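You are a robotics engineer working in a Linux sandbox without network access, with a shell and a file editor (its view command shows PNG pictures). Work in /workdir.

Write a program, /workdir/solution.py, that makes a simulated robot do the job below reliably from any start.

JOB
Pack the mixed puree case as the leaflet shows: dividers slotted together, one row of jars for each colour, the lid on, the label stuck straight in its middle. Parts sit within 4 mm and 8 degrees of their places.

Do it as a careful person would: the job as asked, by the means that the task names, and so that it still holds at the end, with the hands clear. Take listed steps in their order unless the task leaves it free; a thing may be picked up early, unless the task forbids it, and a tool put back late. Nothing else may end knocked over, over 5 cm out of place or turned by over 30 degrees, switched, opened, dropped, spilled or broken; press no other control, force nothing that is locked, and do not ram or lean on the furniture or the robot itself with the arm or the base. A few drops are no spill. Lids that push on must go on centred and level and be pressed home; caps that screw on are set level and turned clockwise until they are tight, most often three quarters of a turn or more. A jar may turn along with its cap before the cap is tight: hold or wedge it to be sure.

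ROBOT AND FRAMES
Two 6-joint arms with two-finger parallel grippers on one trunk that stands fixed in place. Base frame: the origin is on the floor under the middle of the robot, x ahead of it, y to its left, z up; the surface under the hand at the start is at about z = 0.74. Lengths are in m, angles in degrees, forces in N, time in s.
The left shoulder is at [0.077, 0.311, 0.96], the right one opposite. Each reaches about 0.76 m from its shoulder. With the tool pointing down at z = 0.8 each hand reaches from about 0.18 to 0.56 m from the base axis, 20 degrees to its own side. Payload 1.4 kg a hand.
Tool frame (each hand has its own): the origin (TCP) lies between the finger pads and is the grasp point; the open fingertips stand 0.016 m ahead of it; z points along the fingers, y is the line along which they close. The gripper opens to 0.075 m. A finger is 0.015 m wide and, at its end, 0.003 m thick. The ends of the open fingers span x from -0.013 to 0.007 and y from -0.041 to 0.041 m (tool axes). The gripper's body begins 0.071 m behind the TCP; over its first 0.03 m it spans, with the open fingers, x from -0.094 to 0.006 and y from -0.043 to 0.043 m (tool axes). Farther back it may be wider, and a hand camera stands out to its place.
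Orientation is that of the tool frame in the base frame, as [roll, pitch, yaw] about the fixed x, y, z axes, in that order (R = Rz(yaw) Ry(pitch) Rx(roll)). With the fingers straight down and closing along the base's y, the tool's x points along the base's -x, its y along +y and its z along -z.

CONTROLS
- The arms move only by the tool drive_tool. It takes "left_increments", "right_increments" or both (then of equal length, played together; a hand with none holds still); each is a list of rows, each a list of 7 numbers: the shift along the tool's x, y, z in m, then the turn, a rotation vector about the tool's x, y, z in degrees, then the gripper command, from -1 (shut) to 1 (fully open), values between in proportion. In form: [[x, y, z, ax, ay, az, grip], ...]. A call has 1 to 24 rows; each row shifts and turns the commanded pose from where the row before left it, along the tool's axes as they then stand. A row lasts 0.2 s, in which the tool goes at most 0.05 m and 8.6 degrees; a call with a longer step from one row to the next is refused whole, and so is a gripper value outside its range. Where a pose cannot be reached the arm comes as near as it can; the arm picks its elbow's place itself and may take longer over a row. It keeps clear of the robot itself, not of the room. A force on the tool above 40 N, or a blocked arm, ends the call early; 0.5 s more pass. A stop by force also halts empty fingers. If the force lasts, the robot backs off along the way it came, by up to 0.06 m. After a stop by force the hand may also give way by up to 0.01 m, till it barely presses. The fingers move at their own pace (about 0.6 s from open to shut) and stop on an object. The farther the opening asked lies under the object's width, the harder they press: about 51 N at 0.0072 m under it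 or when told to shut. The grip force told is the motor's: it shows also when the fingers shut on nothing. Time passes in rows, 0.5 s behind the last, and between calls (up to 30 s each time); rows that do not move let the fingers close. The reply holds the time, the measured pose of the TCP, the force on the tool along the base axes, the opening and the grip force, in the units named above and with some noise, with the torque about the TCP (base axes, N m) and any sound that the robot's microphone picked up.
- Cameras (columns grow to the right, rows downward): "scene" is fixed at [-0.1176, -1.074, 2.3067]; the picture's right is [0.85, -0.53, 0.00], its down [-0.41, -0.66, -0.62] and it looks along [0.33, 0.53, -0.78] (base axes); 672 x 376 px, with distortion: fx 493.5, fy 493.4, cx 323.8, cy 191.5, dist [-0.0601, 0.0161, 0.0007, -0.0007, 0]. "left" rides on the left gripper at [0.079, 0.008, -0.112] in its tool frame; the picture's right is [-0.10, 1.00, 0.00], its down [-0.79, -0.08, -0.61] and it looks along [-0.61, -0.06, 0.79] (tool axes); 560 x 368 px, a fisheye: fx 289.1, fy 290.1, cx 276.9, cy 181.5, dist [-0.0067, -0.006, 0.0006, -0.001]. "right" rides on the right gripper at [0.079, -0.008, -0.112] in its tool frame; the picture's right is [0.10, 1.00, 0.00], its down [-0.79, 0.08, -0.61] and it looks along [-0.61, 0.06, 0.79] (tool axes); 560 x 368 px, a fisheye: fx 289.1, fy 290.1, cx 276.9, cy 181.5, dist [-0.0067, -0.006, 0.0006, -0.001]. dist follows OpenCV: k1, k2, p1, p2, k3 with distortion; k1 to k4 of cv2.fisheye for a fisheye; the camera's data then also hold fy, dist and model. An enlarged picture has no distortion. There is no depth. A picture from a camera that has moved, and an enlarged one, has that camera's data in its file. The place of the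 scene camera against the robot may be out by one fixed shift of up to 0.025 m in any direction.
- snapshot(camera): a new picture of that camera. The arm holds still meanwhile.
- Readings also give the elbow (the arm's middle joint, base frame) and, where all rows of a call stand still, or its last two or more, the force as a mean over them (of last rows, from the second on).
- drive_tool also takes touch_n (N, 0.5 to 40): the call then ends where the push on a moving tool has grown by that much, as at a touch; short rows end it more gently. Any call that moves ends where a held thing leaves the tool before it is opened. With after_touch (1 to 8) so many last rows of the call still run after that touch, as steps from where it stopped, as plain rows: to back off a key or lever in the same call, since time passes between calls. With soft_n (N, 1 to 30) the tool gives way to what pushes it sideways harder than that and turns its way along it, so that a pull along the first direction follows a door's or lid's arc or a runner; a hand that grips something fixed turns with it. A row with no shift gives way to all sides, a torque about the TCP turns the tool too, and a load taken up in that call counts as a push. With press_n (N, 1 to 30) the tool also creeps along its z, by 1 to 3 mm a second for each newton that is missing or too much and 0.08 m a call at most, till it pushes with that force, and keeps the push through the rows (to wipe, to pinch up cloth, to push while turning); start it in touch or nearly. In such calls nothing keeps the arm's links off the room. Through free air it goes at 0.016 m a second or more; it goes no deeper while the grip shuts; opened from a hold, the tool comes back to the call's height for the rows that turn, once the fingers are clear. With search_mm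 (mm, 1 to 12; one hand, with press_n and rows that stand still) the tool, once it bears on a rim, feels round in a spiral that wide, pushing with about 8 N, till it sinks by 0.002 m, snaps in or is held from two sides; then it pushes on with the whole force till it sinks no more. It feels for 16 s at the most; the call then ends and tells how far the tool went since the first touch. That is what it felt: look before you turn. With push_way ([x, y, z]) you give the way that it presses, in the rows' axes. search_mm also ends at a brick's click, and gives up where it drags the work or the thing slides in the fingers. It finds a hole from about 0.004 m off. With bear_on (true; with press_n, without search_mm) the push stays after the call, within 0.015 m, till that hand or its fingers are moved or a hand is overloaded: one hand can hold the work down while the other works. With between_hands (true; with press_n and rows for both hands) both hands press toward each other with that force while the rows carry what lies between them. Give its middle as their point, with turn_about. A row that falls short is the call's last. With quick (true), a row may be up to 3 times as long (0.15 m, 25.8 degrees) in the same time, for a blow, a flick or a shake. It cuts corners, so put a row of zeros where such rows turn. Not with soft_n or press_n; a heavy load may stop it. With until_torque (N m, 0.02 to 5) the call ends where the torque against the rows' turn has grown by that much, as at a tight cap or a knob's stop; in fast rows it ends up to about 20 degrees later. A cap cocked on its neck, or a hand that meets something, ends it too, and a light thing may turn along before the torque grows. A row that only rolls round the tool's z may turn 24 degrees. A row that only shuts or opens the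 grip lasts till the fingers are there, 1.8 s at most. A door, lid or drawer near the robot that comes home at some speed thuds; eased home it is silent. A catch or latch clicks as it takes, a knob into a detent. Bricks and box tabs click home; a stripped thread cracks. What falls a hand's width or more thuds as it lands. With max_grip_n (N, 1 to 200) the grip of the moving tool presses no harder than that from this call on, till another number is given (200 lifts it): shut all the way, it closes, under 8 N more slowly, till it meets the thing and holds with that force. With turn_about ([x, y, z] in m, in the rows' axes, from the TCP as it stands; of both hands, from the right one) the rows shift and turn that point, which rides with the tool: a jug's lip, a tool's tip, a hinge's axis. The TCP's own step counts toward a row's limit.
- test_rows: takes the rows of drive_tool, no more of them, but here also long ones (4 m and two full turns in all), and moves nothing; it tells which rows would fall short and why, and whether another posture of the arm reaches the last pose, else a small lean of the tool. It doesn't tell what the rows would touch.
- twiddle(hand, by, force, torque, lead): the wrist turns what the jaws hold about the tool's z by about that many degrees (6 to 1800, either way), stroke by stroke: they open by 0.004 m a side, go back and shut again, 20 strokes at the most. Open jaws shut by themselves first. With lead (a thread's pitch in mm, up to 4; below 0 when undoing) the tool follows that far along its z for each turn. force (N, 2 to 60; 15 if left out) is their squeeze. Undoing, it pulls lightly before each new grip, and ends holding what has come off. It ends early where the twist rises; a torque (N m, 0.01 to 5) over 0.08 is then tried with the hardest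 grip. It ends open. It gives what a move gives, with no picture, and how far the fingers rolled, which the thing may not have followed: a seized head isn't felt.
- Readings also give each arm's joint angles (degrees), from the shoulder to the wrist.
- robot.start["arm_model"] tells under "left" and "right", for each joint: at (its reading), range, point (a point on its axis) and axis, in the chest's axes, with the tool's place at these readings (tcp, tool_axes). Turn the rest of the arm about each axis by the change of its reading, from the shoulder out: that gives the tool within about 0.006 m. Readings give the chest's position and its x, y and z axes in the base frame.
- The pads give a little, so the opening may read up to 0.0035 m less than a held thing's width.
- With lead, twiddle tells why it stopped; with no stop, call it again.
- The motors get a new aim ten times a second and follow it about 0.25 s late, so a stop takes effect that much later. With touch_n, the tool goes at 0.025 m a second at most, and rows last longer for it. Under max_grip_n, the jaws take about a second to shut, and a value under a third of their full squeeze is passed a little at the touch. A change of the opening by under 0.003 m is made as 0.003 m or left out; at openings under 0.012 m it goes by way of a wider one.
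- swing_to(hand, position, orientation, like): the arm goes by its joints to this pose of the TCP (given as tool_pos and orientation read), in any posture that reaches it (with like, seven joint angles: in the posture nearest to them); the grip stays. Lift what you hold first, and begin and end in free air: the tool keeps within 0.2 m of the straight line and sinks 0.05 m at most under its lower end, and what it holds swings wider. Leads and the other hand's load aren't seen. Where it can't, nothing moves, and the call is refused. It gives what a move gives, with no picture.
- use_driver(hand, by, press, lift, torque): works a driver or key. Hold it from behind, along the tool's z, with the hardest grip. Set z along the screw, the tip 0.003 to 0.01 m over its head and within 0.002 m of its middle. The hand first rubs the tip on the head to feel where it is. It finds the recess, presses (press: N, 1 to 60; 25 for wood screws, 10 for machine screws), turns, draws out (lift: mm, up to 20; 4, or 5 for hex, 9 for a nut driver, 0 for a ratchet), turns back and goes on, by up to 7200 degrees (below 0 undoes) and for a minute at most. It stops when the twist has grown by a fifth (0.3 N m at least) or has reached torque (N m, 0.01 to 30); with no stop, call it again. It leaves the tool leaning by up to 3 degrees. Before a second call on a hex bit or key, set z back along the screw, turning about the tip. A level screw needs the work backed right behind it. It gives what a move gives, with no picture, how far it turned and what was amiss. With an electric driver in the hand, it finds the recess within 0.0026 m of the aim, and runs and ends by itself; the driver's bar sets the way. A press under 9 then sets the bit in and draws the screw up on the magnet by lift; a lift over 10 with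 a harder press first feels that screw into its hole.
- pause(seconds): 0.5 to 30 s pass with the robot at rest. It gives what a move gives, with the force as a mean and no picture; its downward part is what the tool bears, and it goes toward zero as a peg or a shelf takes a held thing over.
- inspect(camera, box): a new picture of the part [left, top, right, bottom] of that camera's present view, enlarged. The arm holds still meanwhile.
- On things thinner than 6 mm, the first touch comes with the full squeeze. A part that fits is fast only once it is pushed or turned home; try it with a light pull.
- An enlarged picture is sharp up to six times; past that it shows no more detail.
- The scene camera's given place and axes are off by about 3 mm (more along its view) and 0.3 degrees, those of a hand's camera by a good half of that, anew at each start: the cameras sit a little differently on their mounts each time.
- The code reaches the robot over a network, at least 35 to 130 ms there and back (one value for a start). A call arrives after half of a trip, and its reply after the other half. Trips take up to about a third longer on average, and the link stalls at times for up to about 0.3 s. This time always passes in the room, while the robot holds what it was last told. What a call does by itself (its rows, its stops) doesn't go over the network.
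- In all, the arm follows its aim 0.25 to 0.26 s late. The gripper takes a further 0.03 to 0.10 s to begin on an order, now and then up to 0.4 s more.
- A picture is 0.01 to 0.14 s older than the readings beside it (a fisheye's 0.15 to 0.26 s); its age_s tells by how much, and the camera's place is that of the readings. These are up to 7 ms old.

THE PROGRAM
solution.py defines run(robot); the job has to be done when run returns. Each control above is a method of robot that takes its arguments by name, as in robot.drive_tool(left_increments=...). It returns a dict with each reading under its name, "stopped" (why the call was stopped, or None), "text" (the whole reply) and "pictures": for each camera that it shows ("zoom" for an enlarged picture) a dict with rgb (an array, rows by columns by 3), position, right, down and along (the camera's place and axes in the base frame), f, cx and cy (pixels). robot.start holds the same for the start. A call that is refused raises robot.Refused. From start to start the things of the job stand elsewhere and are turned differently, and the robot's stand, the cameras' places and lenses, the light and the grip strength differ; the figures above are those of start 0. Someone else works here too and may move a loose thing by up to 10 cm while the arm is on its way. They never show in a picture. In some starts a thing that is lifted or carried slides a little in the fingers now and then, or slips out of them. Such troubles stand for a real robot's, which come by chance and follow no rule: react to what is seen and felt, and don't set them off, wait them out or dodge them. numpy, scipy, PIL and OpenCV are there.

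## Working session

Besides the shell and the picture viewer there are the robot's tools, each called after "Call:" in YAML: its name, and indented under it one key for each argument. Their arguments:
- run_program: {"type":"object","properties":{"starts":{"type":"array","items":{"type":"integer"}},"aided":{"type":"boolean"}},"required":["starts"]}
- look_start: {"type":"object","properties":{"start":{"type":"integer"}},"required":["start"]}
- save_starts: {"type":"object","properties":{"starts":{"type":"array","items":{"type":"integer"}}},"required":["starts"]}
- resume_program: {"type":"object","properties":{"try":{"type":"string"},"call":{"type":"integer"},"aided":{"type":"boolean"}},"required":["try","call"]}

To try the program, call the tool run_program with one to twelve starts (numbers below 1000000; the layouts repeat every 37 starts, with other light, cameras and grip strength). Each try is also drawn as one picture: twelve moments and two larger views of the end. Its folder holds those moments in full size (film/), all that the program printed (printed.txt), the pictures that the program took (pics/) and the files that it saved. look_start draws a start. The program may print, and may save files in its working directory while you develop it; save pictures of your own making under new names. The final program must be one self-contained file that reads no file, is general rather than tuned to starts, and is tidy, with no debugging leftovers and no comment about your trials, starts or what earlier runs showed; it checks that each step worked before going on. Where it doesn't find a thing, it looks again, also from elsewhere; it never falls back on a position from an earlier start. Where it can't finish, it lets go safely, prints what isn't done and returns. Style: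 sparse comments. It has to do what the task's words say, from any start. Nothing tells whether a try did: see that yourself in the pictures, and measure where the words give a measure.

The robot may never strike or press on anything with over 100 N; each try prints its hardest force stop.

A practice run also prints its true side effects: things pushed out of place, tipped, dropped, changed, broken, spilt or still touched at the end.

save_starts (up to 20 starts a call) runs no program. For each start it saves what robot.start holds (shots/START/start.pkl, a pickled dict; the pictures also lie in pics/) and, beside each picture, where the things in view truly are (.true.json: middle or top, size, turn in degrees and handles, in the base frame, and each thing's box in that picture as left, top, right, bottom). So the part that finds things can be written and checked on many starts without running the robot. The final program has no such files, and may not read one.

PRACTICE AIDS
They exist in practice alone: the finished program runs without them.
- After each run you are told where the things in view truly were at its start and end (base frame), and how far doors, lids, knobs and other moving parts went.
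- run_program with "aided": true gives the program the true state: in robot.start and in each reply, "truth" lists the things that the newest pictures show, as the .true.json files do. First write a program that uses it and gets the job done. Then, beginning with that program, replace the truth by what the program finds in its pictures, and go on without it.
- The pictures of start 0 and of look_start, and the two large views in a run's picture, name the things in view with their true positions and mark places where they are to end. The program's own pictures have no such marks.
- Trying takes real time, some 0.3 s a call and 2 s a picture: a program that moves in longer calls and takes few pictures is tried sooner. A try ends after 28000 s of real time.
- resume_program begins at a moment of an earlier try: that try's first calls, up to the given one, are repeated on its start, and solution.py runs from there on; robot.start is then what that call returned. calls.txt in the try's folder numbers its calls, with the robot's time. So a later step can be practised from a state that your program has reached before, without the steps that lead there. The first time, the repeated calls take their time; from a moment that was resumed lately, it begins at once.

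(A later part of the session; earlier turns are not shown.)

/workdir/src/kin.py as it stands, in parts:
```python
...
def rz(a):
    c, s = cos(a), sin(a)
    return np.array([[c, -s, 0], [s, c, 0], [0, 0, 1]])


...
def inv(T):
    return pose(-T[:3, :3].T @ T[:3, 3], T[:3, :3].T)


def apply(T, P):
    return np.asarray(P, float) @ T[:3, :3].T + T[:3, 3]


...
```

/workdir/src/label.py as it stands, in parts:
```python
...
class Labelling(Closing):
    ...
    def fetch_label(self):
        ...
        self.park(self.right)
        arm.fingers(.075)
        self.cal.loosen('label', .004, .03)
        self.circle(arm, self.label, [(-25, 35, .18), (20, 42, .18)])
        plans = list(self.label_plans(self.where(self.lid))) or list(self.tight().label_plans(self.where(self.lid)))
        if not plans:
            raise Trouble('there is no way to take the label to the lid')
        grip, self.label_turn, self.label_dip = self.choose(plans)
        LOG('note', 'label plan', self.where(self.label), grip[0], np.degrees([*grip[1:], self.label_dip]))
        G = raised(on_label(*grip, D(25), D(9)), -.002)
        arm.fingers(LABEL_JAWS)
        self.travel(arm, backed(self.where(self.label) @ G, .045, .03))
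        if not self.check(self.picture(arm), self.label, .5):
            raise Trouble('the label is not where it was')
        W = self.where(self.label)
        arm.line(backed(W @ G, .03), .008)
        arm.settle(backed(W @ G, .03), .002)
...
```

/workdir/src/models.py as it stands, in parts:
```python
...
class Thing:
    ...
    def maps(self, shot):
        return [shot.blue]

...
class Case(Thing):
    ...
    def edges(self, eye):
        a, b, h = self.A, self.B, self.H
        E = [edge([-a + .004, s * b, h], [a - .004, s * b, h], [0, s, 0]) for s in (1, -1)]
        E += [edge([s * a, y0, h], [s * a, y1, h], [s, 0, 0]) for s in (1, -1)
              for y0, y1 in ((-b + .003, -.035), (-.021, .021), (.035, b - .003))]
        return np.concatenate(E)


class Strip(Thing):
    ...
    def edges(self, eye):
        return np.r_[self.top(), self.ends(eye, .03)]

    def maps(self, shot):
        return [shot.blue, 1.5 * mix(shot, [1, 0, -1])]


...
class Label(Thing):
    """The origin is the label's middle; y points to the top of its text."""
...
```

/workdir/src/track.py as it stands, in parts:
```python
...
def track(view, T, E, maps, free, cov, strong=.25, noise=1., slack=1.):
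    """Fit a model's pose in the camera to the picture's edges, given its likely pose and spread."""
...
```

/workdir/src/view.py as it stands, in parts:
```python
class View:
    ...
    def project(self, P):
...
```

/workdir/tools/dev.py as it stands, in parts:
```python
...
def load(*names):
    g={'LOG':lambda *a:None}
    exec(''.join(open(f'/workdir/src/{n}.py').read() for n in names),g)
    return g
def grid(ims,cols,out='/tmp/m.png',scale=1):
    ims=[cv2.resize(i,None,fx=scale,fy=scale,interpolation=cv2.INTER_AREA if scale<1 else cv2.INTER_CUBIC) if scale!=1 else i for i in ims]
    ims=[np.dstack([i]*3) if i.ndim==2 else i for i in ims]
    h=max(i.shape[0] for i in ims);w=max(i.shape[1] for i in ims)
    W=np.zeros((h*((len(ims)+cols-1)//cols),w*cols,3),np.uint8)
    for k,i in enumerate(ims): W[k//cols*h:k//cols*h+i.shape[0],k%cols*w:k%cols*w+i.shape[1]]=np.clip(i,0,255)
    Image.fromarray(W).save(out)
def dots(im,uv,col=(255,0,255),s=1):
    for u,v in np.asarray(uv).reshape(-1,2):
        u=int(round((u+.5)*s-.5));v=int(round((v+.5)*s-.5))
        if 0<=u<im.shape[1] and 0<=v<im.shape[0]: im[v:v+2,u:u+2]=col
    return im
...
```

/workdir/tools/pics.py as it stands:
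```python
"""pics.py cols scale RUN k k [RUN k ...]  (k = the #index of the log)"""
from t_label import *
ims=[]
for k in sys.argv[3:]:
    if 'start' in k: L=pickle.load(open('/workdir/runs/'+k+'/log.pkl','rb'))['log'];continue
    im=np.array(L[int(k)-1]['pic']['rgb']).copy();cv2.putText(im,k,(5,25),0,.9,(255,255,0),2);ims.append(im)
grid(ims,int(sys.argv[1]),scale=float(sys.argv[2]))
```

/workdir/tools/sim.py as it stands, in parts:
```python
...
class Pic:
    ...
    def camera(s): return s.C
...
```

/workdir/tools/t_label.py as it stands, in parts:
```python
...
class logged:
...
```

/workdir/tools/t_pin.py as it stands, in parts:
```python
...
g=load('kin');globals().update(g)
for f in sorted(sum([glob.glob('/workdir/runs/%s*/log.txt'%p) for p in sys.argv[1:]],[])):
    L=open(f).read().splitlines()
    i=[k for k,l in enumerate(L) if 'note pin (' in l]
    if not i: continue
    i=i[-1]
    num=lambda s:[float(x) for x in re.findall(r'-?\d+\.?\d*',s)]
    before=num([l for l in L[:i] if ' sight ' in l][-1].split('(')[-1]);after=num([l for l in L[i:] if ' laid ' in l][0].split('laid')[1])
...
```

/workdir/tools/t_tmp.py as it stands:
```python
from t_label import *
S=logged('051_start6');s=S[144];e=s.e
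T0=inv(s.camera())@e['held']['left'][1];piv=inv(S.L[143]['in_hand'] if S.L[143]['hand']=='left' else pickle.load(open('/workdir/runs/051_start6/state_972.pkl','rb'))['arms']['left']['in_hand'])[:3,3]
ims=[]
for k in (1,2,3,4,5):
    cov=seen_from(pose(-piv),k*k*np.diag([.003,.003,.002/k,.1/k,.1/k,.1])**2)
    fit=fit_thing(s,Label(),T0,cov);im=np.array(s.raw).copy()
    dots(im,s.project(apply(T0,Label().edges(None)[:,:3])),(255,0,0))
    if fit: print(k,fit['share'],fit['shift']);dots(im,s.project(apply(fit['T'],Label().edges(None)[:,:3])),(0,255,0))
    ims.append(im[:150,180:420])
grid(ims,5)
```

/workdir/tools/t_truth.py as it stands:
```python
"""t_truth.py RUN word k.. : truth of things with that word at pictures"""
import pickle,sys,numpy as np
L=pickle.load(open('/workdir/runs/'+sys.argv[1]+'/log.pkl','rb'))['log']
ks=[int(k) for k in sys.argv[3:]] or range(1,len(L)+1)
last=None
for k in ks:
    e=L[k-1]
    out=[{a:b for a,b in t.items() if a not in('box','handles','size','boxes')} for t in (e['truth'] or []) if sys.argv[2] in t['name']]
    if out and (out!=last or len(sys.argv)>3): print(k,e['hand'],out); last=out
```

```bash
cd /workdir/tools; cat > t_pin2.py <<'EOF'
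from dev import *
import re,glob,sys
g=load('kin');globals().update(g)
R=[]
num=lambda s:[float(x) for x in re.findall(r'-?\d+\.?\d*',s)]
for f in sorted(sum([glob.glob('/workdir/runs/%s*/log.txt'%p) for p in sys.argv[1:]],[])):
    L=open(f).read().splitlines()
    i=[k for k,l in enumerate(L) if 'note pin (' in l]
    if not i or not any(' laid ' in l for l in L[i[-1]:]): continue
    i=i[-1]
    before=num([l for l in L[:i] if ' sight ' in l][-1].split('(')[-1]);after=num([l for l in L[i:] if ' laid ' in l][0].split('laid')[1])
    pin=num(L[i].split('pin')[1]);pinned=num([l for l in L[i:] if 'pinned' in l][0].split('pinned')[1])
    plan=[num(l.split(')')[-1]) for l in L if 'label plan' in l][-1]
    P=pickle.load(open(f.replace('log.txt','log.pkl'),'rb'))['log']
    k=int(L[i][1:].split('/')[0]);W=P[k-1]['held']['left'][1];yaw=np.arctan2(W[1,0],W[0,0])
    rad=np.arctan2(pin[1]+.3,pin[0]-.06)-yaw; head=np.radians(pin[5])+np.pi-yaw
    m=rz(-yaw)@pinned
    s=[(after[0]-before[0]-.038*np.radians(after[5]))*1e3,(after[1]+.038-before[1])*1e3]
    R.append([*s,after[5]-before[5],np.degrees((rad+np.pi)%(2*np.pi)-np.pi),np.degrees((head+np.pi)%(2*np.pi)-np.pi),*m,plan[0],plan[1],plan[2],np.hypot(pin[1]+.3,pin[0]-.06)*1e3,after[0]*1e3,after[1]*1e3])
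R=np.array(R);np.set_printoptions(precision=1)
print('sx sy dyaw rad head mx my mz side turn roll r fx fy');print(R[np.argsort(R[:,0])])
np.set_printoptions(precision=2);print(np.corrcoef(R.T)[:3]);print(R.mean(0),R.std(0))
EOF
timeout 500 python t_pin2.py 062 063 064
```

```text
sx sy dyaw rad head mx my mz side turn roll r fx fy
[[  -2.3   -3.4    0.5 -145.9 -145.8    1.1    1.1    0.2   -1.     8.   -90.   427.5   -1.4   -0.5]
 [  -2.2   -2.6    0.5 -116.5 -116.5    0.5    0.9    0.5   -1.    -0.   -90.   369.2   -1.5   -0.1]
 [  -1.    -3.5   -0.1  106.4  136.3   -1.2    3.2    2.    -1.    -8.    90.   475.3   -1.1   -1. ]
 [  -1.    -2.8   -0.3   92.2  122.2   -0.1   -1.8    0.    -1.   -24.    90.   363.9   -1.5   -0.7]
 [  -1.    -1.2    0.3  124.5  124.5    3.7   -2.7    0.1   -1.   -16.   -90.   559.    -0.6    1.6]
 [  -1.    -2.     0.3  138.8  138.8    1.2    0.3    0.4   -1.    -8.   -90.   512.3   -0.7   -0.1]
 [  -0.4   -2.9    0.3 -143.5 -143.5    2.3    1.7   -0.5   -1.     8.   -90.   449.8    0.2    0.1]
 [  -0.3   -3.1    0.3 -149.9 -149.9    1.1    1.2   -0.4   -1.    -0.   -90.   438.4    0.2   -0.9]
 [  -0.3   -2.1    0.   126.9  126.8    2.5   -0.1   -0.8   -1.    -8.   -90.   540.3   -0.5    0.2]
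 [  -0.2   -3.5    0.3  111.3  141.3    0.6   -0.2    1.    -1.    -8.    90.   461.3    0.5   -1.2]
 [  -0.2   -2.6    0.1  122.3 -177.9    0.1    0.4   -0.4    1.     8.    90.   500.6    0.3   -0.5]
 [  -0.2   -2.4   -0.1   91.2  121.    -1.    -0.5    0.7   -1.   -24.    90.   444.    -0.6    0.6]
 [  -0.2   -2.8    0.6 -134.7 -134.7    1.4    1.4    0.7    1.     8.   -90.   419.1   -0.     0.6]
 [  -0.1   -2.8    0.4 -143.9 -143.9    1.8    1.5   -0.7   -1.    -0.   -90.   489.9   -0.2    0.2]
 [   0.2   -3.3    0.8  122.2  152.3    0.5    0.5    1.2   -1.    -8.   -90.   549.9    0.4   -0.9]
 [   0.4   -1.2    0.4  119.9  119.8    0.9    0.3    0.    -1.   -16.   -90.   553.2    0.5    1.4]
 [   0.6   -2.1    0.3 -137.4 -137.4    1.1    1.2    0.3    1.    16.   -90.   498.9    0.7    0.1]
 [   0.6   -3.2    0.3  147.1  147.1    2.2   -1.2    0.3   -1.    -8.   -90.   497.7    0.4    0. ]
 [   0.8   -3.8   -0.2   95.   124.9   -0.3   -0.3   -0.1   -1.   -32.    90.   461.     0.2   -0.6]
 [   0.9   -3.    -0.2  146.5  146.5   -0.3   -0.3    0.7   -1.    -8.   -90.   339.5    0.4   -0.4]
 [   1.1   -2.9   -0.1   91.9  121.9   -1.     1.7    0.1   -1.   -24.    90.   458.4    1.    -0.4]
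 [   1.3   -1.8   -0.3  147.7  147.7    1.4    0.3    0.    -1.    -8.   -90.   342.9    0.9    0.5]
 [   2.1   -2.2   -0.2  123.3  123.3    6.2  -11.2   -0.9   -1.    -8.   -90.   546.4    2.6    0.4]
 [   2.2   -1.7   -0.1   97.5  157.4    0.8    1.6   -0.4   -1.    -8.    90.   474.2    2.     0.8]
 [   2.3   -3.6   -0.6   96.2  156.1   -0.1    0.9   -0.1   -1.    -8.    90.   476.8    2.1   -1.8]
 [   2.5   -1.6   -0.1  116.7  146.8   -0.7    0.8    1.    -1.    -8.    90.   532.2    3.1    0.1]]
[[ 1.    0.18 -0.56  0.41  0.46  0.04 -0.23 -0.19 -0.03 -0.21  0.29  0.21  0.94  0.04]
 [ 0.18  1.    0.01  0.2   0.14  0.33 -0.21 -0.24  0.06 -0.01 -0.24  0.32  0.22  0.83]
 [-0.56  0.01  1.   -0.5  -0.5   0.2   0.21  0.17  0.24  0.47 -0.58  0.23 -0.38  0.21]]
[  0.18  -2.62   0.12  47.92  50.2    0.95   0.03   0.19  -0.77  -7.08 -20.77 468.52   0.28  -0.1 ] [  1.23   0.73   0.33 114.62 130.02   1.57   2.54   0.66   0.64  11.17  87.57  62.64   1.17   0.76]
```

Call:
run_program:
  starts: [91,61,62,63,94,96,99,111,112,113,114,115]
  aided: true

```text
start 91: the program ran to its end; ended at 1972 s after 1224 calls; force stops 0; side effects: none; picture: runs/066_start91/film.png
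truly, at the start (base frame, m): puree case middle [0.452, -0.128, 0.777], turned -92.0 degrees; long divider strip middle [0.349, -0.405, 0.772], turned -90.0 degrees; long divider strip middle [0.379, -0.405, 0.772], turned -90.0 degrees; short divider strip middle [0.409, -0.405, 0.773], turned -90.0 degrees; short divider strip middle [0.439, -0.405, 0.773], turned -90.0 degrees; short divider strip middle [0.469, -0.405, 0.773], turned -90.0 degrees; puree jar middle [0.373, 0.402, 0.774], turned -24.0 degrees; puree jar middle [0.593, 0.196, 0.774], turned 162.0 degrees; puree jar middle [0.493, 0.168, 0.774], turned 66.0 degrees; puree jar middle [0.655, -0.227, 0.774], turned 132.0 degrees; puree jar middle [0.454, 0.425, 0.774], turned -77.0 degrees; puree jar middle [0.66, -0.008, 0.774], turned 6.0 degrees; puree jar middle [0.65, 0.111, 0.774], turned -72.0 degrees; puree jar middle [0.338, 0.047, 0.774], turned 143.0 degrees; puree jar middle [0.495, 0.282, 0.774], turned 68.0 degrees; puree jar middle [0.362, 0.171, 0.774], turned -59.0 degrees
truly, at the end (base frame, m): puree case middle [0.454, -0.125, 0.777], turned -86.0 degrees; case lid middle [0.455, -0.124, 0.804], turned -86.0 degrees; case label middle [0.456, -0.125, 0.818], turned -85.0 degrees; strip holder middle [0.411, -0.405, 0.752], turned -90.0 degrees; lid rest middle [0.601, -0.456, 0.767], turned -91.0 degrees

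start 61: the program ran to its end; ended at 1472 s after 985 calls; force stops 0; side effects: none; picture: runs/066_start61/film.png
truly, at the start (base frame, m): puree case middle [0.34, -0.186, 0.777], turned -94.0 degrees; long divider strip middle [0.277, -0.454, 0.772], turned -95.0 degrees; long divider strip middle [0.307, -0.456, 0.772], turned -95.0 degrees; short divider strip middle [0.337, -0.459, 0.773], turned -95.0 degrees; short divider strip middle [0.367, -0.461, 0.773], turned -95.0 degrees; short divider strip middle [0.397, -0.464, 0.773], turned -95.0 degrees; puree jar middle [0.454, 0.363, 0.774], turned -80.0 degrees; puree jar middle [0.57, -0.035, 0.774], turned 25.0 degrees; puree jar middle [0.403, 0.251, 0.774], turned -156.0 degrees; puree jar middle [0.352, 0.009, 0.774], turned -121.0 degrees; puree jar middle [0.244, 0.244, 0.774], turned -107.0 degrees; puree jar middle [0.457, 0.163, 0.774], turned -17.0 degrees; puree jar middle [0.55, 0.07, 0.774], turned 166.0 degrees; puree jar middle [0.264, 0.079, 0.774], turned -28.0 degrees; puree jar middle [0.25, 0.37, 0.774], turned -113.0 degrees; puree jar middle [0.347, 0.103, 0.774], turned 96.0 degrees
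truly, at the end (base frame, m): puree case middle [0.372, -0.183, 0.777], turned -70.0 degrees; case lid middle [0.373, -0.181, 0.804], turned -70.0 degrees; case label middle [0.372, -0.18, 0.818], turned -70.0 degrees; strip holder middle [0.337, -0.459, 0.752], turned -95.0 degrees; nozzle cap middle [0.352, 0.525, 0.749], turned -55.0 degrees; nozzle cap middle [0.282, 0.565, 0.749], turned -95.0 degrees; nozzle cap middle [0.352, 0.61, 0.749], turned -75.0 degrees; nozzle cap middle [0.282, 0.65, 0.749], turned -115.0 degrees; lid rest middle [0.553, -0.492, 0.767], turned -97.0 degrees

start 62: the program ran to its end; ended at 1605 s after 1047 calls; force stops 0; side effects: none; picture: runs/066_start62/film.png
truly, at the start (base frame, m): puree case middle [0.611, -0.109, 0.777], turned 6.0 degrees; long divider strip middle [0.385, -0.437, 0.772], turned -82.0 degrees; long divider strip middle [0.414, -0.433, 0.772], turned -82.0 degrees; short divider strip middle [0.444, -0.429, 0.773], turned -82.0 degrees; short divider strip middle [0.474, -0.425, 0.773], turned -82.0 degrees; short divider strip middle [0.503, -0.42, 0.773], turned -82.0 degrees; puree jar middle [0.403, 0.368, 0.774], turned -7.0 degrees; puree jar middle [0.486, 0.05, 0.774], turned -84.0 degrees; puree jar middle [0.478, 0.248, 0.774], turned -79.0 degrees; puree jar middle [0.629, 0.106, 0.774], turned 36.0 degrees; puree jar middle [0.484, 0.324, 0.774], turned 85.0 degrees; puree jar middle [0.403, -0.029, 0.774], turned -44.0 degrees; puree jar middle [0.739, 0.34, 0.774], turned 169.0 degrees; puree jar middle [0.489, -0.257, 0.774], turned -78.0 degrees; puree jar middle [0.576, 0.318, 0.774], turned 151.0 degrees; puree jar middle [0.57, 0.451, 0.774], turned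 1.0 degrees
truly, at the end (base frame, m): puree case middle [0.492, -0.082, 0.777], turned -3.0 degrees; case lid middle [0.493, -0.08, 0.804], turned -3.0 degrees; case label middle [0.492, -0.08, 0.818], turned 177.0 degrees; strip holder middle [0.447, -0.428, 0.752], turned -82.0 degrees; nozzle cap middle [0.432, 0.615, 0.749], turned -95.0 degrees; nozzle cap middle [0.502, 0.575, 0.749], turned -55.0 degrees; nozzle cap middle [0.432, 0.7, 0.749], turned -115.0 degrees; nozzle cap middle [0.502, 0.66, 0.749], turned -75.0 degrees

start 63: the program ran to its end; ended at 1528 s after 1013 calls; force stops 0; side effects: none; picture: runs/066_start63/film.png
truly, at the start (base frame, m): puree case middle [0.447, -0.02, 0.777], turned -90.0 degrees; long divider strip middle [0.311, -0.321, 0.772], turned -86.0 degrees; long divider strip middle [0.341, -0.319, 0.772], turned -86.0 degrees; short divider strip middle [0.371, -0.317, 0.773], turned -86.0 degrees; short divider strip middle [0.401, -0.315, 0.773], turned -86.0 degrees; short divider strip middle [0.431, -0.313, 0.773], turned -86.0 degrees; puree jar middle [0.48, 0.409, 0.774], turned -167.0 degrees; puree jar middle [0.48, 0.28, 0.774], turned -20.0 degrees; puree jar middle [0.302, -0.067, 0.774], turned 129.0 degrees; puree jar middle [0.386, 0.441, 0.774], turned 159.0 degrees; puree jar middle [0.625, 0.479, 0.774], turned -34.0 degrees; puree jar middle [0.593, -0.031, 0.774], turned -159.0 degrees; puree jar middle [0.287, 0.08, 0.774], turned -82.0 degrees; puree jar middle [0.342, 0.219, 0.774], turned 77.0 degrees; puree jar middle [0.377, 0.316, 0.774], turned 150.0 degrees; puree jar middle [0.598, 0.231, 0.774], turned 13.0 degrees
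truly, at the end (base frame, m): puree case middle [0.45, -0.021, 0.777], turned -90.0 degrees; case lid middle [0.451, -0.02, 0.804], turned -90.0 degrees; case label middle [0.45, -0.022, 0.818], turned -89.0 degrees; strip holder middle [0.372, -0.317, 0.752], turned -86.0 degrees; nozzle cap middle [0.402, 0.675, 0.749], turned -55.0 degrees; lid rest middle [0.586, -0.336, 0.767], turned -97.0 degrees; nozzle cap middle [0.402, 0.76, 0.749], turned -75.0 degrees; label feeder middle [0.633, 0.34, 0.777], turned -90.0 degrees

start 94: the program ran to its end; ended at 1698 s after 1057 calls; force stops 0; side effects: none; picture: runs/066_start94/film.png
truly, at the start (base frame, m): puree case middle [0.482, -0.04, 0.777], turned -101.0 degrees; long divider strip middle [0.423, -0.306, 0.772], turned -102.0 degrees; long divider strip middle [0.452, -0.312, 0.772], turned -102.0 degrees; short divider strip middle [0.481, -0.318, 0.773], turned -102.0 degrees; short divider strip middle [0.511, -0.324, 0.773], turned -102.0 degrees; short divider strip middle [0.54, -0.33, 0.773], turned -102.0 degrees; puree jar middle [0.545, 0.521, 0.774], turned 83.0 degrees; puree jar middle [0.71, 0.104, 0.774], turned 57.0 degrees; puree jar middle [0.466, 0.515, 0.774], turned 91.0 degrees; puree jar middle [0.721, -0.01, 0.774], turned -9.0 degrees; puree jar middle [0.392, 0.433, 0.774], turned -84.0 degrees; puree jar middle [0.515, 0.185, 0.774], turned 70.0 degrees; puree jar middle [0.669, 0.487, 0.774], turned -86.0 degrees; puree jar middle [0.421, 0.164, 0.774], turned -159.0 degrees; puree jar middle [0.572, 0.396, 0.774], turned -75.0 degrees; puree jar middle [0.511, 0.297, 0.774], turned 89.0 degrees
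truly, at the end (base frame, m): puree case middle [0.47, -0.018, 0.777], turned -102.0 degrees; case lid middle [0.471, -0.018, 0.804], turned -102.0 degrees; case label middle [0.47, -0.02, 0.818], turned -101.0 degrees; strip holder middle [0.483, -0.319, 0.752], turned -101.0 degrees

start 96: the program ran to its end; ended at 1847 s after 1194 calls; force stops 0; side effects: none; picture: runs/066_start96/film.png
truly, at the start (base frame, m): puree case middle [0.447, -0.12, 0.777], turned -90.0 degrees; long divider strip middle [0.299, -0.397, 0.772], turned -89.0 degrees; long divider strip middle [0.329, -0.396, 0.772], turned -89.0 degrees; short divider strip middle [0.359, -0.395, 0.773], turned -89.0 degrees; short divider strip middle [0.389, -0.395, 0.773], turned -89.0 degrees; short divider strip middle [0.419, -0.394, 0.773], turned -89.0 degrees; puree jar middle [0.369, 0.323, 0.774], turned 16.0 degrees; puree jar middle [0.375, 0.113, 0.774], turned 15.0 degrees; puree jar middle [0.494, 0.246, 0.774], turned -176.0 degrees; puree jar middle [0.307, 0.031, 0.774], turned 156.0 degrees; puree jar middle [0.284, 0.314, 0.774], turned 44.0 degrees; puree jar middle [0.593, 0.058, 0.774], turned -72.0 degrees; puree jar middle [0.383, 0.235, 0.774], turned 135.0 degrees; puree jar middle [0.583, -0.121, 0.774], turned 99.0 degrees; puree jar middle [0.578, 0.408, 0.774], turned -176.0 degrees; puree jar middle [0.288, 0.184, 0.774], turned -24.0 degrees
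truly, at the end (base frame, m): puree case middle [0.576, -0.154, 0.777], turned -105.0 degrees; case lid middle [0.578, -0.153, 0.804], turned -105.0 degrees; case label middle [0.579, -0.153, 0.818], turned -105.0 degrees; strip holder middle [0.358, -0.395, 0.752], turned -88.0 degrees; nozzle cap middle [0.402, 0.575, 0.749], turned -55.0 degrees; nozzle cap middle [0.402, 0.66, 0.749], turned -75.0 degrees; lid rest middle [0.56, -0.467, 0.767], turned -81.0 degrees

start 99: the program ran to its end; ended at 1759 s after 1109 calls; force stops 0; side effects: none; picture: runs/066_start99/film.png
truly, at the start (base frame, m): puree case middle [0.611, -0.109, 0.777], turned 6.0 degrees; long divider strip middle [0.385, -0.437, 0.772], turned -82.0 degrees; long divider strip middle [0.414, -0.433, 0.772], turned -82.0 degrees; short divider strip middle [0.444, -0.429, 0.773], turned -82.0 degrees; short divider strip middle [0.474, -0.425, 0.773], turned -82.0 degrees; short divider strip middle [0.503, -0.42, 0.773], turned -82.0 degrees; puree jar middle [0.403, 0.368, 0.774], turned -7.0 degrees; puree jar middle [0.486, 0.05, 0.774], turned -84.0 degrees; puree jar middle [0.478, 0.248, 0.774], turned -79.0 degrees; puree jar middle [0.629, 0.106, 0.774], turned 36.0 degrees; puree jar middle [0.484, 0.324, 0.774], turned 85.0 degrees; puree jar middle [0.403, -0.029, 0.774], turned -44.0 degrees; puree jar middle [0.739, 0.34, 0.774], turned 169.0 degrees; puree jar middle [0.489, -0.257, 0.774], turned -78.0 degrees; puree jar middle [0.576, 0.318, 0.774], turned 151.0 degrees; puree jar middle [0.57, 0.451, 0.774], turned 1.0 degrees
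truly, at the end (base frame, m): puree case middle [0.463, -0.112, 0.777], turned -11.0 degrees; case lid middle [0.465, -0.111, 0.804], turned -11.0 degrees; case label middle [0.465, -0.111, 0.818], turned 169.0 degrees; strip holder middle [0.444, -0.429, 0.752], turned -82.0 degrees; nozzle cap middle [0.432, 0.615, 0.749], turned -95.0 degrees; nozzle cap middle [0.502, 0.575, 0.749], turned -55.0 degrees; nozzle cap middle [0.432, 0.7, 0.749], turned -115.0 degrees; nozzle cap middle [0.502, 0.66, 0.749], turned -75.0 degrees

start 111: the program ran to its end; ended at 1570 s after 999 calls; force stops 0; side effects: none; picture: runs/066_start111/film.png
truly, at the start (base frame, m): puree case middle [0.484, -0.066, 0.777], turned -89.0 degrees; long divider strip middle [0.332, -0.307, 0.772], turned -94.0 degrees; long divider strip middle [0.362, -0.308, 0.772], turned -94.0 degrees; short divider strip middle [0.391, -0.31, 0.773], turned -94.0 degrees; short divider strip middle [0.421, -0.312, 0.773], turned -94.0 degrees; short divider strip middle [0.451, -0.314, 0.773], turned -94.0 degrees; puree jar middle [0.385, 0.372, 0.774], turned 77.0 degrees; puree jar middle [0.639, 0.192, 0.774], turned -55.0 degrees; puree jar middle [0.348, 0.119, 0.774], turned -125.0 degrees; puree jar middle [0.454, 0.104, 0.774], turned -73.0 degrees; puree jar middle [0.472, 0.402, 0.774], turned -42.0 degrees; puree jar middle [0.552, 0.262, 0.774], turned 167.0 degrees; puree jar middle [0.44, 0.272, 0.774], turned 44.0 degrees; puree jar middle [0.544, 0.172, 0.774], turned -94.0 degrees; puree jar middle [0.581, 0.363, 0.774], turned 158.0 degrees; puree jar middle [0.357, 0.259, 0.774], turned 7.0 degrees
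truly, at the end (base frame, m): puree case middle [0.516, -0.053, 0.777], turned -89.0 degrees; case lid middle [0.516, -0.051, 0.804], turned -89.0 degrees; case label middle [0.517, -0.05, 0.818], turned -89.0 degrees; strip holder middle [0.393, -0.31, 0.752], turned -94.0 degrees; nozzle cap middle [0.382, 0.665, 0.749], turned -95.0 degrees; nozzle cap middle [0.452, 0.625, 0.749], turned -55.0 degrees; nozzle cap middle [0.452, 0.71, 0.749], turned -75.0 degrees; lid rest middle [0.613, -0.413, 0.767], turned -100.0 degrees; nozzle cap middle [0.382, 0.75, 0.749], turned -115.0 degrees

start 112: the program ran to its end; ended at 1662 s after 1030 calls; force stops 0; side effects: none; picture: runs/066_start112/film.png
truly, at the start (base frame, m): puree case middle [0.477, -0.153, 0.777], turned 179.0 degrees; long divider strip middle [0.249, -0.397, 0.772], turned -89.0 degrees; long divider strip middle [0.279, -0.397, 0.772], turned -89.0 degrees; short divider strip middle [0.309, -0.397, 0.773], turned -89.0 degrees; short divider strip middle [0.339, -0.396, 0.773], turned -89.0 degrees; short divider strip middle [0.369, -0.396, 0.773], turned -89.0 degrees; puree jar middle [0.261, 0.265, 0.774], turned 54.0 degrees; puree jar middle [0.39, 0.066, 0.774], turned 88.0 degrees; puree jar middle [0.444, 0.169, 0.774], turned -21.0 degrees; puree jar middle [0.26, -0.019, 0.774], turned 20.0 degrees; puree jar middle [0.415, 0.438, 0.774], turned 136.0 degrees; puree jar middle [0.551, 0.062, 0.774], turned -138.0 degrees; puree jar middle [0.336, 0.167, 0.774], turned 143.0 degrees; puree jar middle [0.299, 0.075, 0.774], turned 122.0 degrees; puree jar middle [0.428, 0.311, 0.774], turned 160.0 degrees; puree jar middle [0.28, 0.402, 0.774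], turned 118.0 degrees
truly, at the end (base frame, m): puree case middle [0.476, -0.154, 0.777], turned 179.0 degrees; case lid middle [0.477, -0.153, 0.804], turned -1.0 degrees; case label middle [0.479, -0.151, 0.818], turned -179.0 degrees; strip holder middle [0.31, -0.397, 0.752], turned -89.0 degrees; nozzle cap middle [0.352, 0.625, 0.749], turned -55.0 degrees; lid rest middle [0.552, -0.398, 0.767], turned -86.0 degrees; label feeder middle [0.573, 0.286, 0.777], turned -88.0 degrees

start 113: the program ran to its end; ended at 1607 s after 1004 calls; force stops 0; side effects: none; picture: runs/066_start113/film.png
truly, at the start (base frame, m): puree case middle [0.474, -0.023, 0.777], turned -94.0 degrees; long divider strip middle [0.353, -0.337, 0.772], turned -102.0 degrees; long divider strip middle [0.382, -0.344, 0.772], turned -102.0 degrees; short divider strip middle [0.412, -0.35, 0.773], turned -102.0 degrees; short divider strip middle [0.441, -0.356, 0.773], turned -102.0 degrees; short divider strip middle [0.47, -0.362, 0.773], turned -102.0 degrees; puree jar middle [0.483, 0.519, 0.774], turned -169.0 degrees; puree jar middle [0.653, 0.126, 0.774], turned 127.0 degrees; puree jar middle [0.416, 0.231, 0.774], turned -89.0 degrees; puree jar middle [0.543, 0.311, 0.774], turned -117.0 degrees; puree jar middle [0.411, 0.437, 0.774], turned -169.0 degrees; puree jar middle [0.655, 0.216, 0.774], turned -61.0 degrees; puree jar middle [0.504, 0.225, 0.774], turned -111.0 degrees; puree jar middle [0.385, 0.151, 0.774], turned 161.0 degrees; puree jar middle [0.534, 0.404, 0.774], turned -42.0 degrees; puree jar middle [0.669, 0.506, 0.774], turned 80.0 degrees
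truly, at the end (base frame, m): puree case middle [0.48, -0.026, 0.777], turned -94.0 degrees; case lid middle [0.481, -0.025, 0.804], turned -94.0 degrees; case label middle [0.712, 0.328, 0.815], turned -60.0 degrees; strip holder middle [0.414, -0.35, 0.752], turned -102.0 degrees; nozzle cap middle [0.452, 0.675, 0.749], turned -55.0 degrees; nozzle cap middle [0.452, 0.76, 0.749], turned -75.0 degrees
Not done: label. Gave up because the label is not where it was.

start 114: the program ran to its end; ended at 1821 s after 1218 calls; force stops 0; side effects: none; picture: runs/066_start114/film.png
truly, at the start (base frame, m): puree case middle [0.563, -0.067, 0.777], turned -2.0 degrees; long divider strip middle [0.34, -0.339, 0.772], turned -96.0 degrees; long divider strip middle [0.37, -0.343, 0.772], turned -96.0 degrees; short divider strip middle [0.399, -0.346, 0.773], turned -96.0 degrees; short divider strip middle [0.429, -0.349, 0.773], turned -96.0 degrees; short divider strip middle [0.459, -0.353, 0.773], turned -96.0 degrees; puree jar middle [0.552, 0.256, 0.774], turned -74.0 degrees; puree jar middle [0.528, 0.348, 0.774], turned 146.0 degrees; puree jar middle [0.365, -0.15, 0.774], turned 87.0 degrees; puree jar middle [0.44, 0.12, 0.774], turned -116.0 degrees; puree jar middle [0.477, 0.255, 0.774], turned -97.0 degrees; puree jar middle [0.628, 0.085, 0.774], turned 175.0 degrees; puree jar middle [0.528, 0.099, 0.774], turned 21.0 degrees; puree jar middle [0.417, 0.501, 0.774], turned 139.0 degrees; puree jar middle [0.626, 0.173, 0.774], turned -121.0 degrees; puree jar middle [0.353, 0.219, 0.774], turned -79.0 degrees
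truly, at the end (base frame, m): puree case middle [0.476, -0.078, 0.777], turned -13.0 degrees; case lid middle [0.478, -0.077, 0.804], turned -13.0 degrees; case label middle [0.477, -0.077, 0.818], turned 169.0 degrees; strip holder middle [0.4, -0.346, 0.752], turned -97.0 degrees; nozzle cap middle [0.382, 0.665, 0.749], turned -95.0 degrees; nozzle cap middle [0.452, 0.625, 0.749], turned -55.0 degrees; nozzle cap middle [0.452, 0.71, 0.749], turned -75.0 degrees; nozzle cap middle [0.382, 0.75, 0.749], turned -115.0 degrees; lid rest middle [0.621, -0.398, 0.767], turned -93.0 degrees

start 115: the program ran to its end; ended at 1882 s after 1210 calls; force stops 0; side effects: none; picture: runs/066_start115/film.png
truly, at the start (base frame, m): puree case middle [0.414, -0.052, 0.777], turned 97.0 degrees; long divider strip middle [0.349, -0.312, 0.772], turned -97.0 degrees; long divider strip middle [0.379, -0.316, 0.772], turned -97.0 degrees; short divider strip middle [0.409, -0.32, 0.773], turned -97.0 degrees; short divider strip middle [0.438, -0.324, 0.773], turned -97.0 degrees; short divider strip middle [0.468, -0.328, 0.773], turned -97.0 degrees; puree jar middle [0.407, 0.459, 0.774], turned -136.0 degrees; puree jar middle [0.506, 0.344, 0.774], turned 2.0 degrees; puree jar middle [0.667, 0.195, 0.774], turned 2.0 degrees; puree jar middle [0.578, 0.119, 0.774], turned -80.0 degrees; puree jar middle [0.66, 0.471, 0.774], turned 156.0 degrees; puree jar middle [0.566, 0.224, 0.774], turned 99.0 degrees; puree jar middle [0.461, 0.249, 0.774], turned 79.0 degrees; puree jar middle [0.434, 0.14, 0.774], turned -21.0 degrees; puree jar middle [0.524, 0.423, 0.774], turned -138.0 degrees; puree jar middle [0.339, 0.23, 0.774], turned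 123.0 degrees
truly, at the end (base frame, m): puree case middle [0.415, -0.054, 0.777], turned 71.0 degrees; case lid middle [0.415, -0.054, 0.804], turned -109.0 degrees; case label middle [0.415, -0.055, 0.818], turned -109.0 degrees; strip holder middle [0.411, -0.32, 0.752], turned -98.0 degrees; nozzle cap middle [0.452, 0.675, 0.749], turned -55.0 degrees; lid rest middle [0.644, -0.351, 0.767], turned -76.0 degrees; nozzle cap middle [0.382, 0.8, 0.749], turned -115.0 degrees
```

```bash
cd /workdir/tools; awk '/label plan/{f=1} f' ../runs/066_start113/log.txt | grep -vE " (cap|sink|state|press|outlook) " | cut -c1-150 | head -40; python t_truth.py 066_start113 label | cut -c1-250 | tail -8;  python t_truth.py 066_start113 feeder | cut -c1-250 | tail -4
```

```text
#147/930 note label plan (0.7080 0.3254 0.8165|[  0.   0. -60.]) -1 [-8. 90. 29.]
#148/934 note trouble the label is not where it was
#149/939 check left label n90/92 odd0.8
#150/941 check left label n92/92 odd2.0
#150/941 note label plan (0.7062 0.3271 0.8158|[  0.    0.  -60.2]) -1 [-8. 90. 29.]
#151/945 note trouble the label is not where it was
#152/950 check left label n43/85 odd1.6
#152/950 spot left label None 0.2777 (0.7300 0.3220 0.8150|[  0.   0. -60.])
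#152/950 spot left label None 0.2571 (0.7510 0.0670 0.8150|[  0.   0. -60.])
#152/950 spot left label None 0.245 (0.7870 -0.0020 0.8150|[  0.   0. -66.])
#152/950 spot left label None 0.2358 (0.7750 0.0220 0.8150|[  0.   0. -66.])
#152/950 spot left label None 0.2323 (0.7630 0.0460 0.8150|[  0.   0. -60.])
#153/952 spot left label None 0.2085 (0.9370 -0.0650 0.8150|[  0.   0. -54.])
#153/952 spot left label None 0.1942 (0.7270 0.0310 0.8150|[  0.   0. -54.])
#153/952 spot left label None 0.1872 (0.6850 0.0610 0.8150|[  0.   0. -54.])
#153/952 spot left label None 0.1819 (0.7060 0.0460 0.8150|[  0.   0. -54.])
#153/952 spot left label None 0.18 (0.6640 0.0790 0.8150|[  0.   0. -54.])
#154/954 spot left label n92/92 odd0.5 0.5375 (0.7060 0.3280 0.8150|[  0.   0. -60.])
#154/954 spot left label n92/92 odd3.1 0.3847 (0.6940 0.3490 0.8150|[  0.   0. -60.])
#154/954 spot left label None 0.2555 (0.7180 0.3070 0.8150|[  0.   0. -66.])
#154/954 spot left label None 0.2446 (0.7180 0.3520 0.8150|[   0.    0. -126.])
#154/954 spot left label None 0.2142 (0.7870 -0.0620 0.8150|[  0.   0. -84.])
#155/956 check left label n92/92 odd0.3
#155/956 note label plan (0.7065 0.3261 0.8155|[  0.    0.  -60.2]) -1 [-0. 90. 29.]
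#156/960 note trouble the label is not where it was
#157/964 spot left label n90/92 odd2.2 0.3675 (0.7270 0.3250 0.8150|[  0.   0. -60.])
#157/964 spot left label None 0.2773 (0.7120 0.3460 0.8150|[  0.   0. -60.])
#157/964 spot left label None 0.2443 (0.7450 0.0760 0.8150|[  0.   0. -60.])
#157/964 spot left label None 0.2166 (0.7060 -0.0860 0.8150|[  0.   0. -72.])
#157/964 spot left label None 0.2142 (0.7300 0.0970 0.8150|[  0.   0. -54.])
#158/966 spot left label n88/88 odd0.4 0.4744 (0.7090 0.3280 0.8150|[  0.   0. -60.])
#158/966 spot left label None 0.204 (0.7210 0.3070 0.8150|[  0.   0. -66.])
#158/966 spot left label None 0.2035 (0.7330 0.3340 0.8150|[  0.   0. -66.])
#158/966 spot left label None 0.2009 (0.7570 0.1960 0.8150|[  0.   0. -54.])
#158/966 spot left label None 0.1957 (0.7030 0.3520 0.8150|[  0.   0. -78.])
#158/966 note label plan (0.7074 0.3258 0.8164|[  0.    0.  -59.9]) -1 [-0. 90. 29.]
#159/970 note trouble the label is not where it was
#160/974 spot left label n86/88 odd2.1 0.3643 (0.7270 0.3250 0.8150|[  0.   0. -60.])
#160/974 spot left label None 0.2716 (0.7150 0.3460 0.8150|[  0.   0. -60.])
#160/974 spot left label None 0.2489 (0.7480 0.0730 0.8150|[  0.   0. -60.])
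```

```bash
cd /workdir/tools; python pics.py 2 1 066_start113 147 148 152 156
```

```text
(no output)
```

View /tmp/m.png

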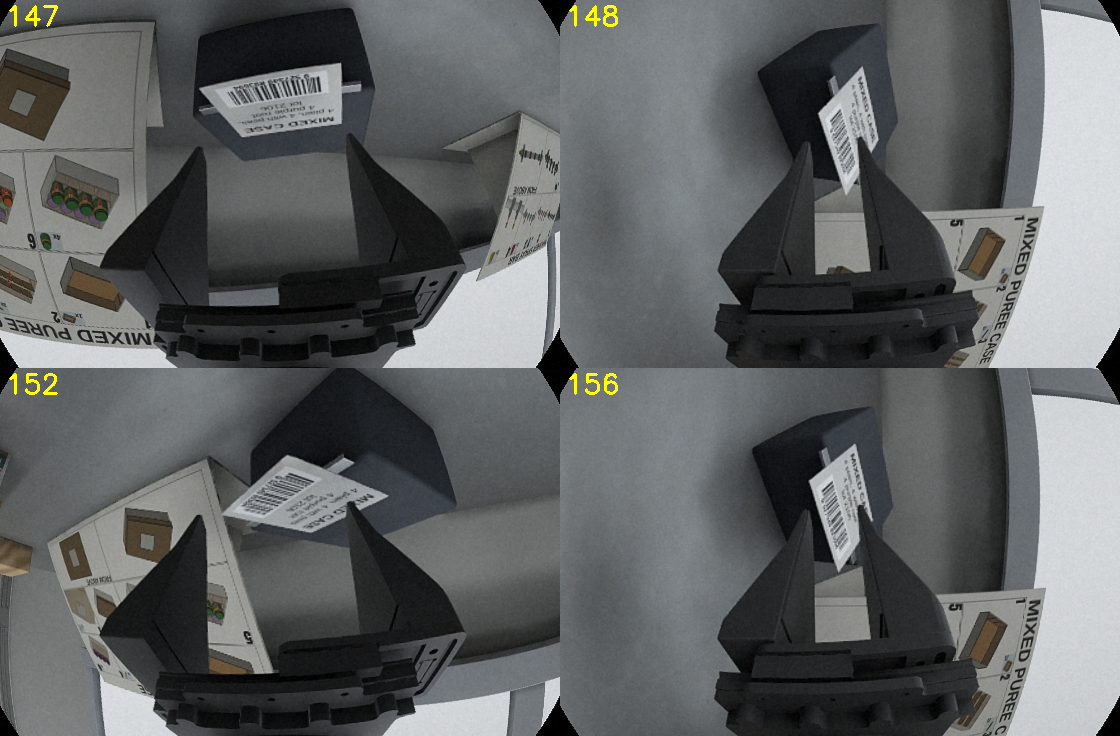

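```bash
cd /workdir/tools; sed -n 1,22p t_label.py; grep -h "label plan" ../runs/05[6-9]*/log.txt ../runs/06*/log.txt | sed -E 's/.*\|\[ *0\. +0\. +([-0-9.]+) *\].*/\1/' | sort -n | tr '\n' ' '; grep -h "check left label" ../runs/06[2-6]*/log.txt | wc -l; for f in ../runs/06[2-6]*/log.txt; do grep -A1 "label plan" $f | grep "check" | awk '{print $5}' | head -1; done | tr '\n' ' '
```

```text
from dev import *
g=load('kin','view','track','shot','arm','world','find','models','room');globals().update(g)
class logged:
    def __init__(s,path): s.L=pickle.load(open(path if '/' in path else f'/workdir/runs/{path}/log.pkl','rb'))['log']
    def __len__(s): return len(s.L)
    def __getitem__(s,k):
        if isinstance(k,slice): return (s[i] for i in range(*k.indices(len(s.L))))
        e=s.L[k];a=FakeArm(e['hand'],e['mount']);a.opening=e['opening'];a.q=e['link'].copy();a.err=e['err'][:18]
        if len(e['err'])>18: a.q+=e['err'][18:]*(a.q-[0,.4,1.4,1.,1.57,0])
        t=Shot(e['pic'],a);t.e=e;return t
def top(s,c,z,half=.08,res=.0004):
    x,y=np.meshgrid(np.arange(half,-half,-res),np.arange(half,-half,-res),indexing='ij')
    P=np.stack([x+c[0],y+c[1],0*x+z],-1);v,seen=s.at(s.raw.astype(np.float32),P);return v*(.3+.7*seen[...,None])
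if __name__=='__main__':
    ims=[]
    import re
    for st in (3,0,13):
        S=logged(f'/workdir/runs/015_start{st}/log.pkl')
        c=[float(v) for v in re.search(r'label \S+ \((\S+) (\S+)',open(f'/workdir/runs/015_start{st}/log.txt').read()).groups()]
        print(st,len(S),c)
        ims+=[top(s,c,.815,.08,.0006) for s in S[-4:]]
    grid(ims,4)
-112.6 -112.1 -112.1 -99.5 -99.5 -99.3 -98.7 -98.6 -98.5 -98.5 -97.6 -97.5 -95.8 -95.6 -95.5 -93.3 -93.3 -93.2 -92.6 -92.6 -92.4 -92.3 -92.3 -91.7 -91.7 -91.6 -91.5 -90.1 -90.1 -89.6 -89.4 -87.4 -87.3 -87.1 -85.4 -83.8 -83.7 -83.5 -83.5 -83.5 -83.4 -83.4 -83.1 -83. -81.4 -81.2 -79.7 -79.7 -79.6 -79.5 -79.5 -75.2 -75.2 -75.1 -74.2 -74.1 -73.7 -73.5 -71.8 -71.6 -69. -69. -66.1 -66.1 -60.2 -60.2 -60.2 -60.2 -60.1 -60. -60. -60. -59.9 166
n88/88 n92/92 n75/75 n92/92 n82/82 n92/92 n72/79 n69/92 n92/92 n76/76 n89/92 n92/92 n86/86 n87/87 n92/92 n89/89 n75/75 n69/92 n92/92 n83/86 n76/80 n67/77 n49/77 n70/92 n68/91 n88/88 n92/92 n77/77 n87/92 n89/92 n82/92 n85/86 n90/90 n70/92 n44/87 n85/92 n72/92 n92/92 
```

```bash
cd /workdir/tools; grep -h "label plan" ../runs/059_start76/log.txt ../runs/05*_start39/log.txt | cut -c1-120; grep -E "spot left label n|check left label" ../runs/066_start113/log.txt | head -8; cat > /tmp/t1.py <<'EOF'
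from t_label import *
S=logged('066_start113');ims=[]
for k in (148,151,156,152):
    s=S[k-1];W=s.e['things']['label'];T=inv(s.camera())@W
    lab=Label();E=lab.edges(None)
    for sp in (1,2,4):
        f=track(s,T,E,lab.maps(s),s.free,np.diag([.001,.001,.001,.01,.01,.01])**2*sp**2,lab.strong,lab.noise,lab.slack)
        print(k,sp,f and (f['count'],round(f['share'],2),round(f['odd'],1),(inv(T)@f['T'])[:3,3]*1e3))
    im=cv2.resize(s.raw*(0.6+.4*s.free[...,None]),None,fx=3,fy=3).astype(np.uint8);uv=s.project(apply(T,E[:,:3]));dots(im,uv,(255,0,255),3)
    c=(uv.mean(0)*3).astype(int);ims.append(im[max(0,c[1]-250):c[1]+250,c[0]-250:c[0]+250])
grid(ims,4,scale=.7)
EOF
cp /tmp/t1.py t_tmp.py; python t_tmp.py
```

```text
#154/906 note label plan (0.7078 0.3262 0.8162|[  0.    0.  -60.2]) 1 [ 8. 90. 29.]
#148/923 note label plan (0.7069 0.3260 0.8157|[  0.    0.  -60.2]) 1 [ 8. 90. 29.]
#17/40 spot left label n92/92 odd0.9 0.5608 (0.7090 0.3310 0.8150|[  0.   0. -60.])
#17/40 spot left label n92/92 odd0.7 0.5496 (0.7090 0.3280 0.8150|[  0.   0. -60.])
#17/40 spot left label n92/92 odd0.7 0.5394 (0.7090 0.3280 0.8150|[  0.   0. -60.])
#17/40 spot left label n92/92 odd3.3 0.3764 (0.6970 0.3490 0.8150|[  0.   0. -60.])
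#18/42 check left label n91/92 odd0.8
#144/924 check left label n44/92 odd1.5
#146/928 spot left label n92/92 odd0.5 0.5462 (0.7060 0.3280 0.8150|[  0.   0. -60.])
#146/928 spot left label n92/92 odd3.2 0.3806 (0.6940 0.3490 0.8150|[  0.   0. -60.])
148 1 (0, np.float64(0.0), np.float64(0.0), array([-0.002, -0.   , -0.004]))
148 2 (74, np.float64(1.0), np.float64(3.4), array([ 0.339, -4.243, -4.996]))
148 4 (74, np.float64(1.0), np.float64(1.7), array([ 0.21 , -4.689, -4.842]))
151 1 (21, np.float64(0.29), np.float64(0.8), array([-0.545, -0.022, -0.495]))
151 2 (73, np.float64(1.0), np.float64(3.1), array([ 1.965, -4.207, -3.881]))
151 4 (73, np.float64(1.0), np.float64(1.6), array([ 2.091, -4.37 , -3.889]))
156 1 (21, np.float64(0.29), np.float64(0.3), array([-0.286,  0.001, -0.19 ]))
156 2 (72, np.float64(1.0), np.float64(2.7), array([ 1.457, -3.722, -3.348]))
156 4 (72, np.float64(1.0), np.float64(1.4), array([ 1.33 , -4.264, -3.118]))
152 1 (0, np.float64(0.0), np.float64(0.0), array([ 0.003, -0.   ,  0.006]))
152 2 (14, np.float64(0.16), np.float64(1.9), array([0.451, 1.299, 3.376]))
152 4 (81, np.float64(0.98), np.float64(2.8), array([1.998, 7.043, 8.071]))
```

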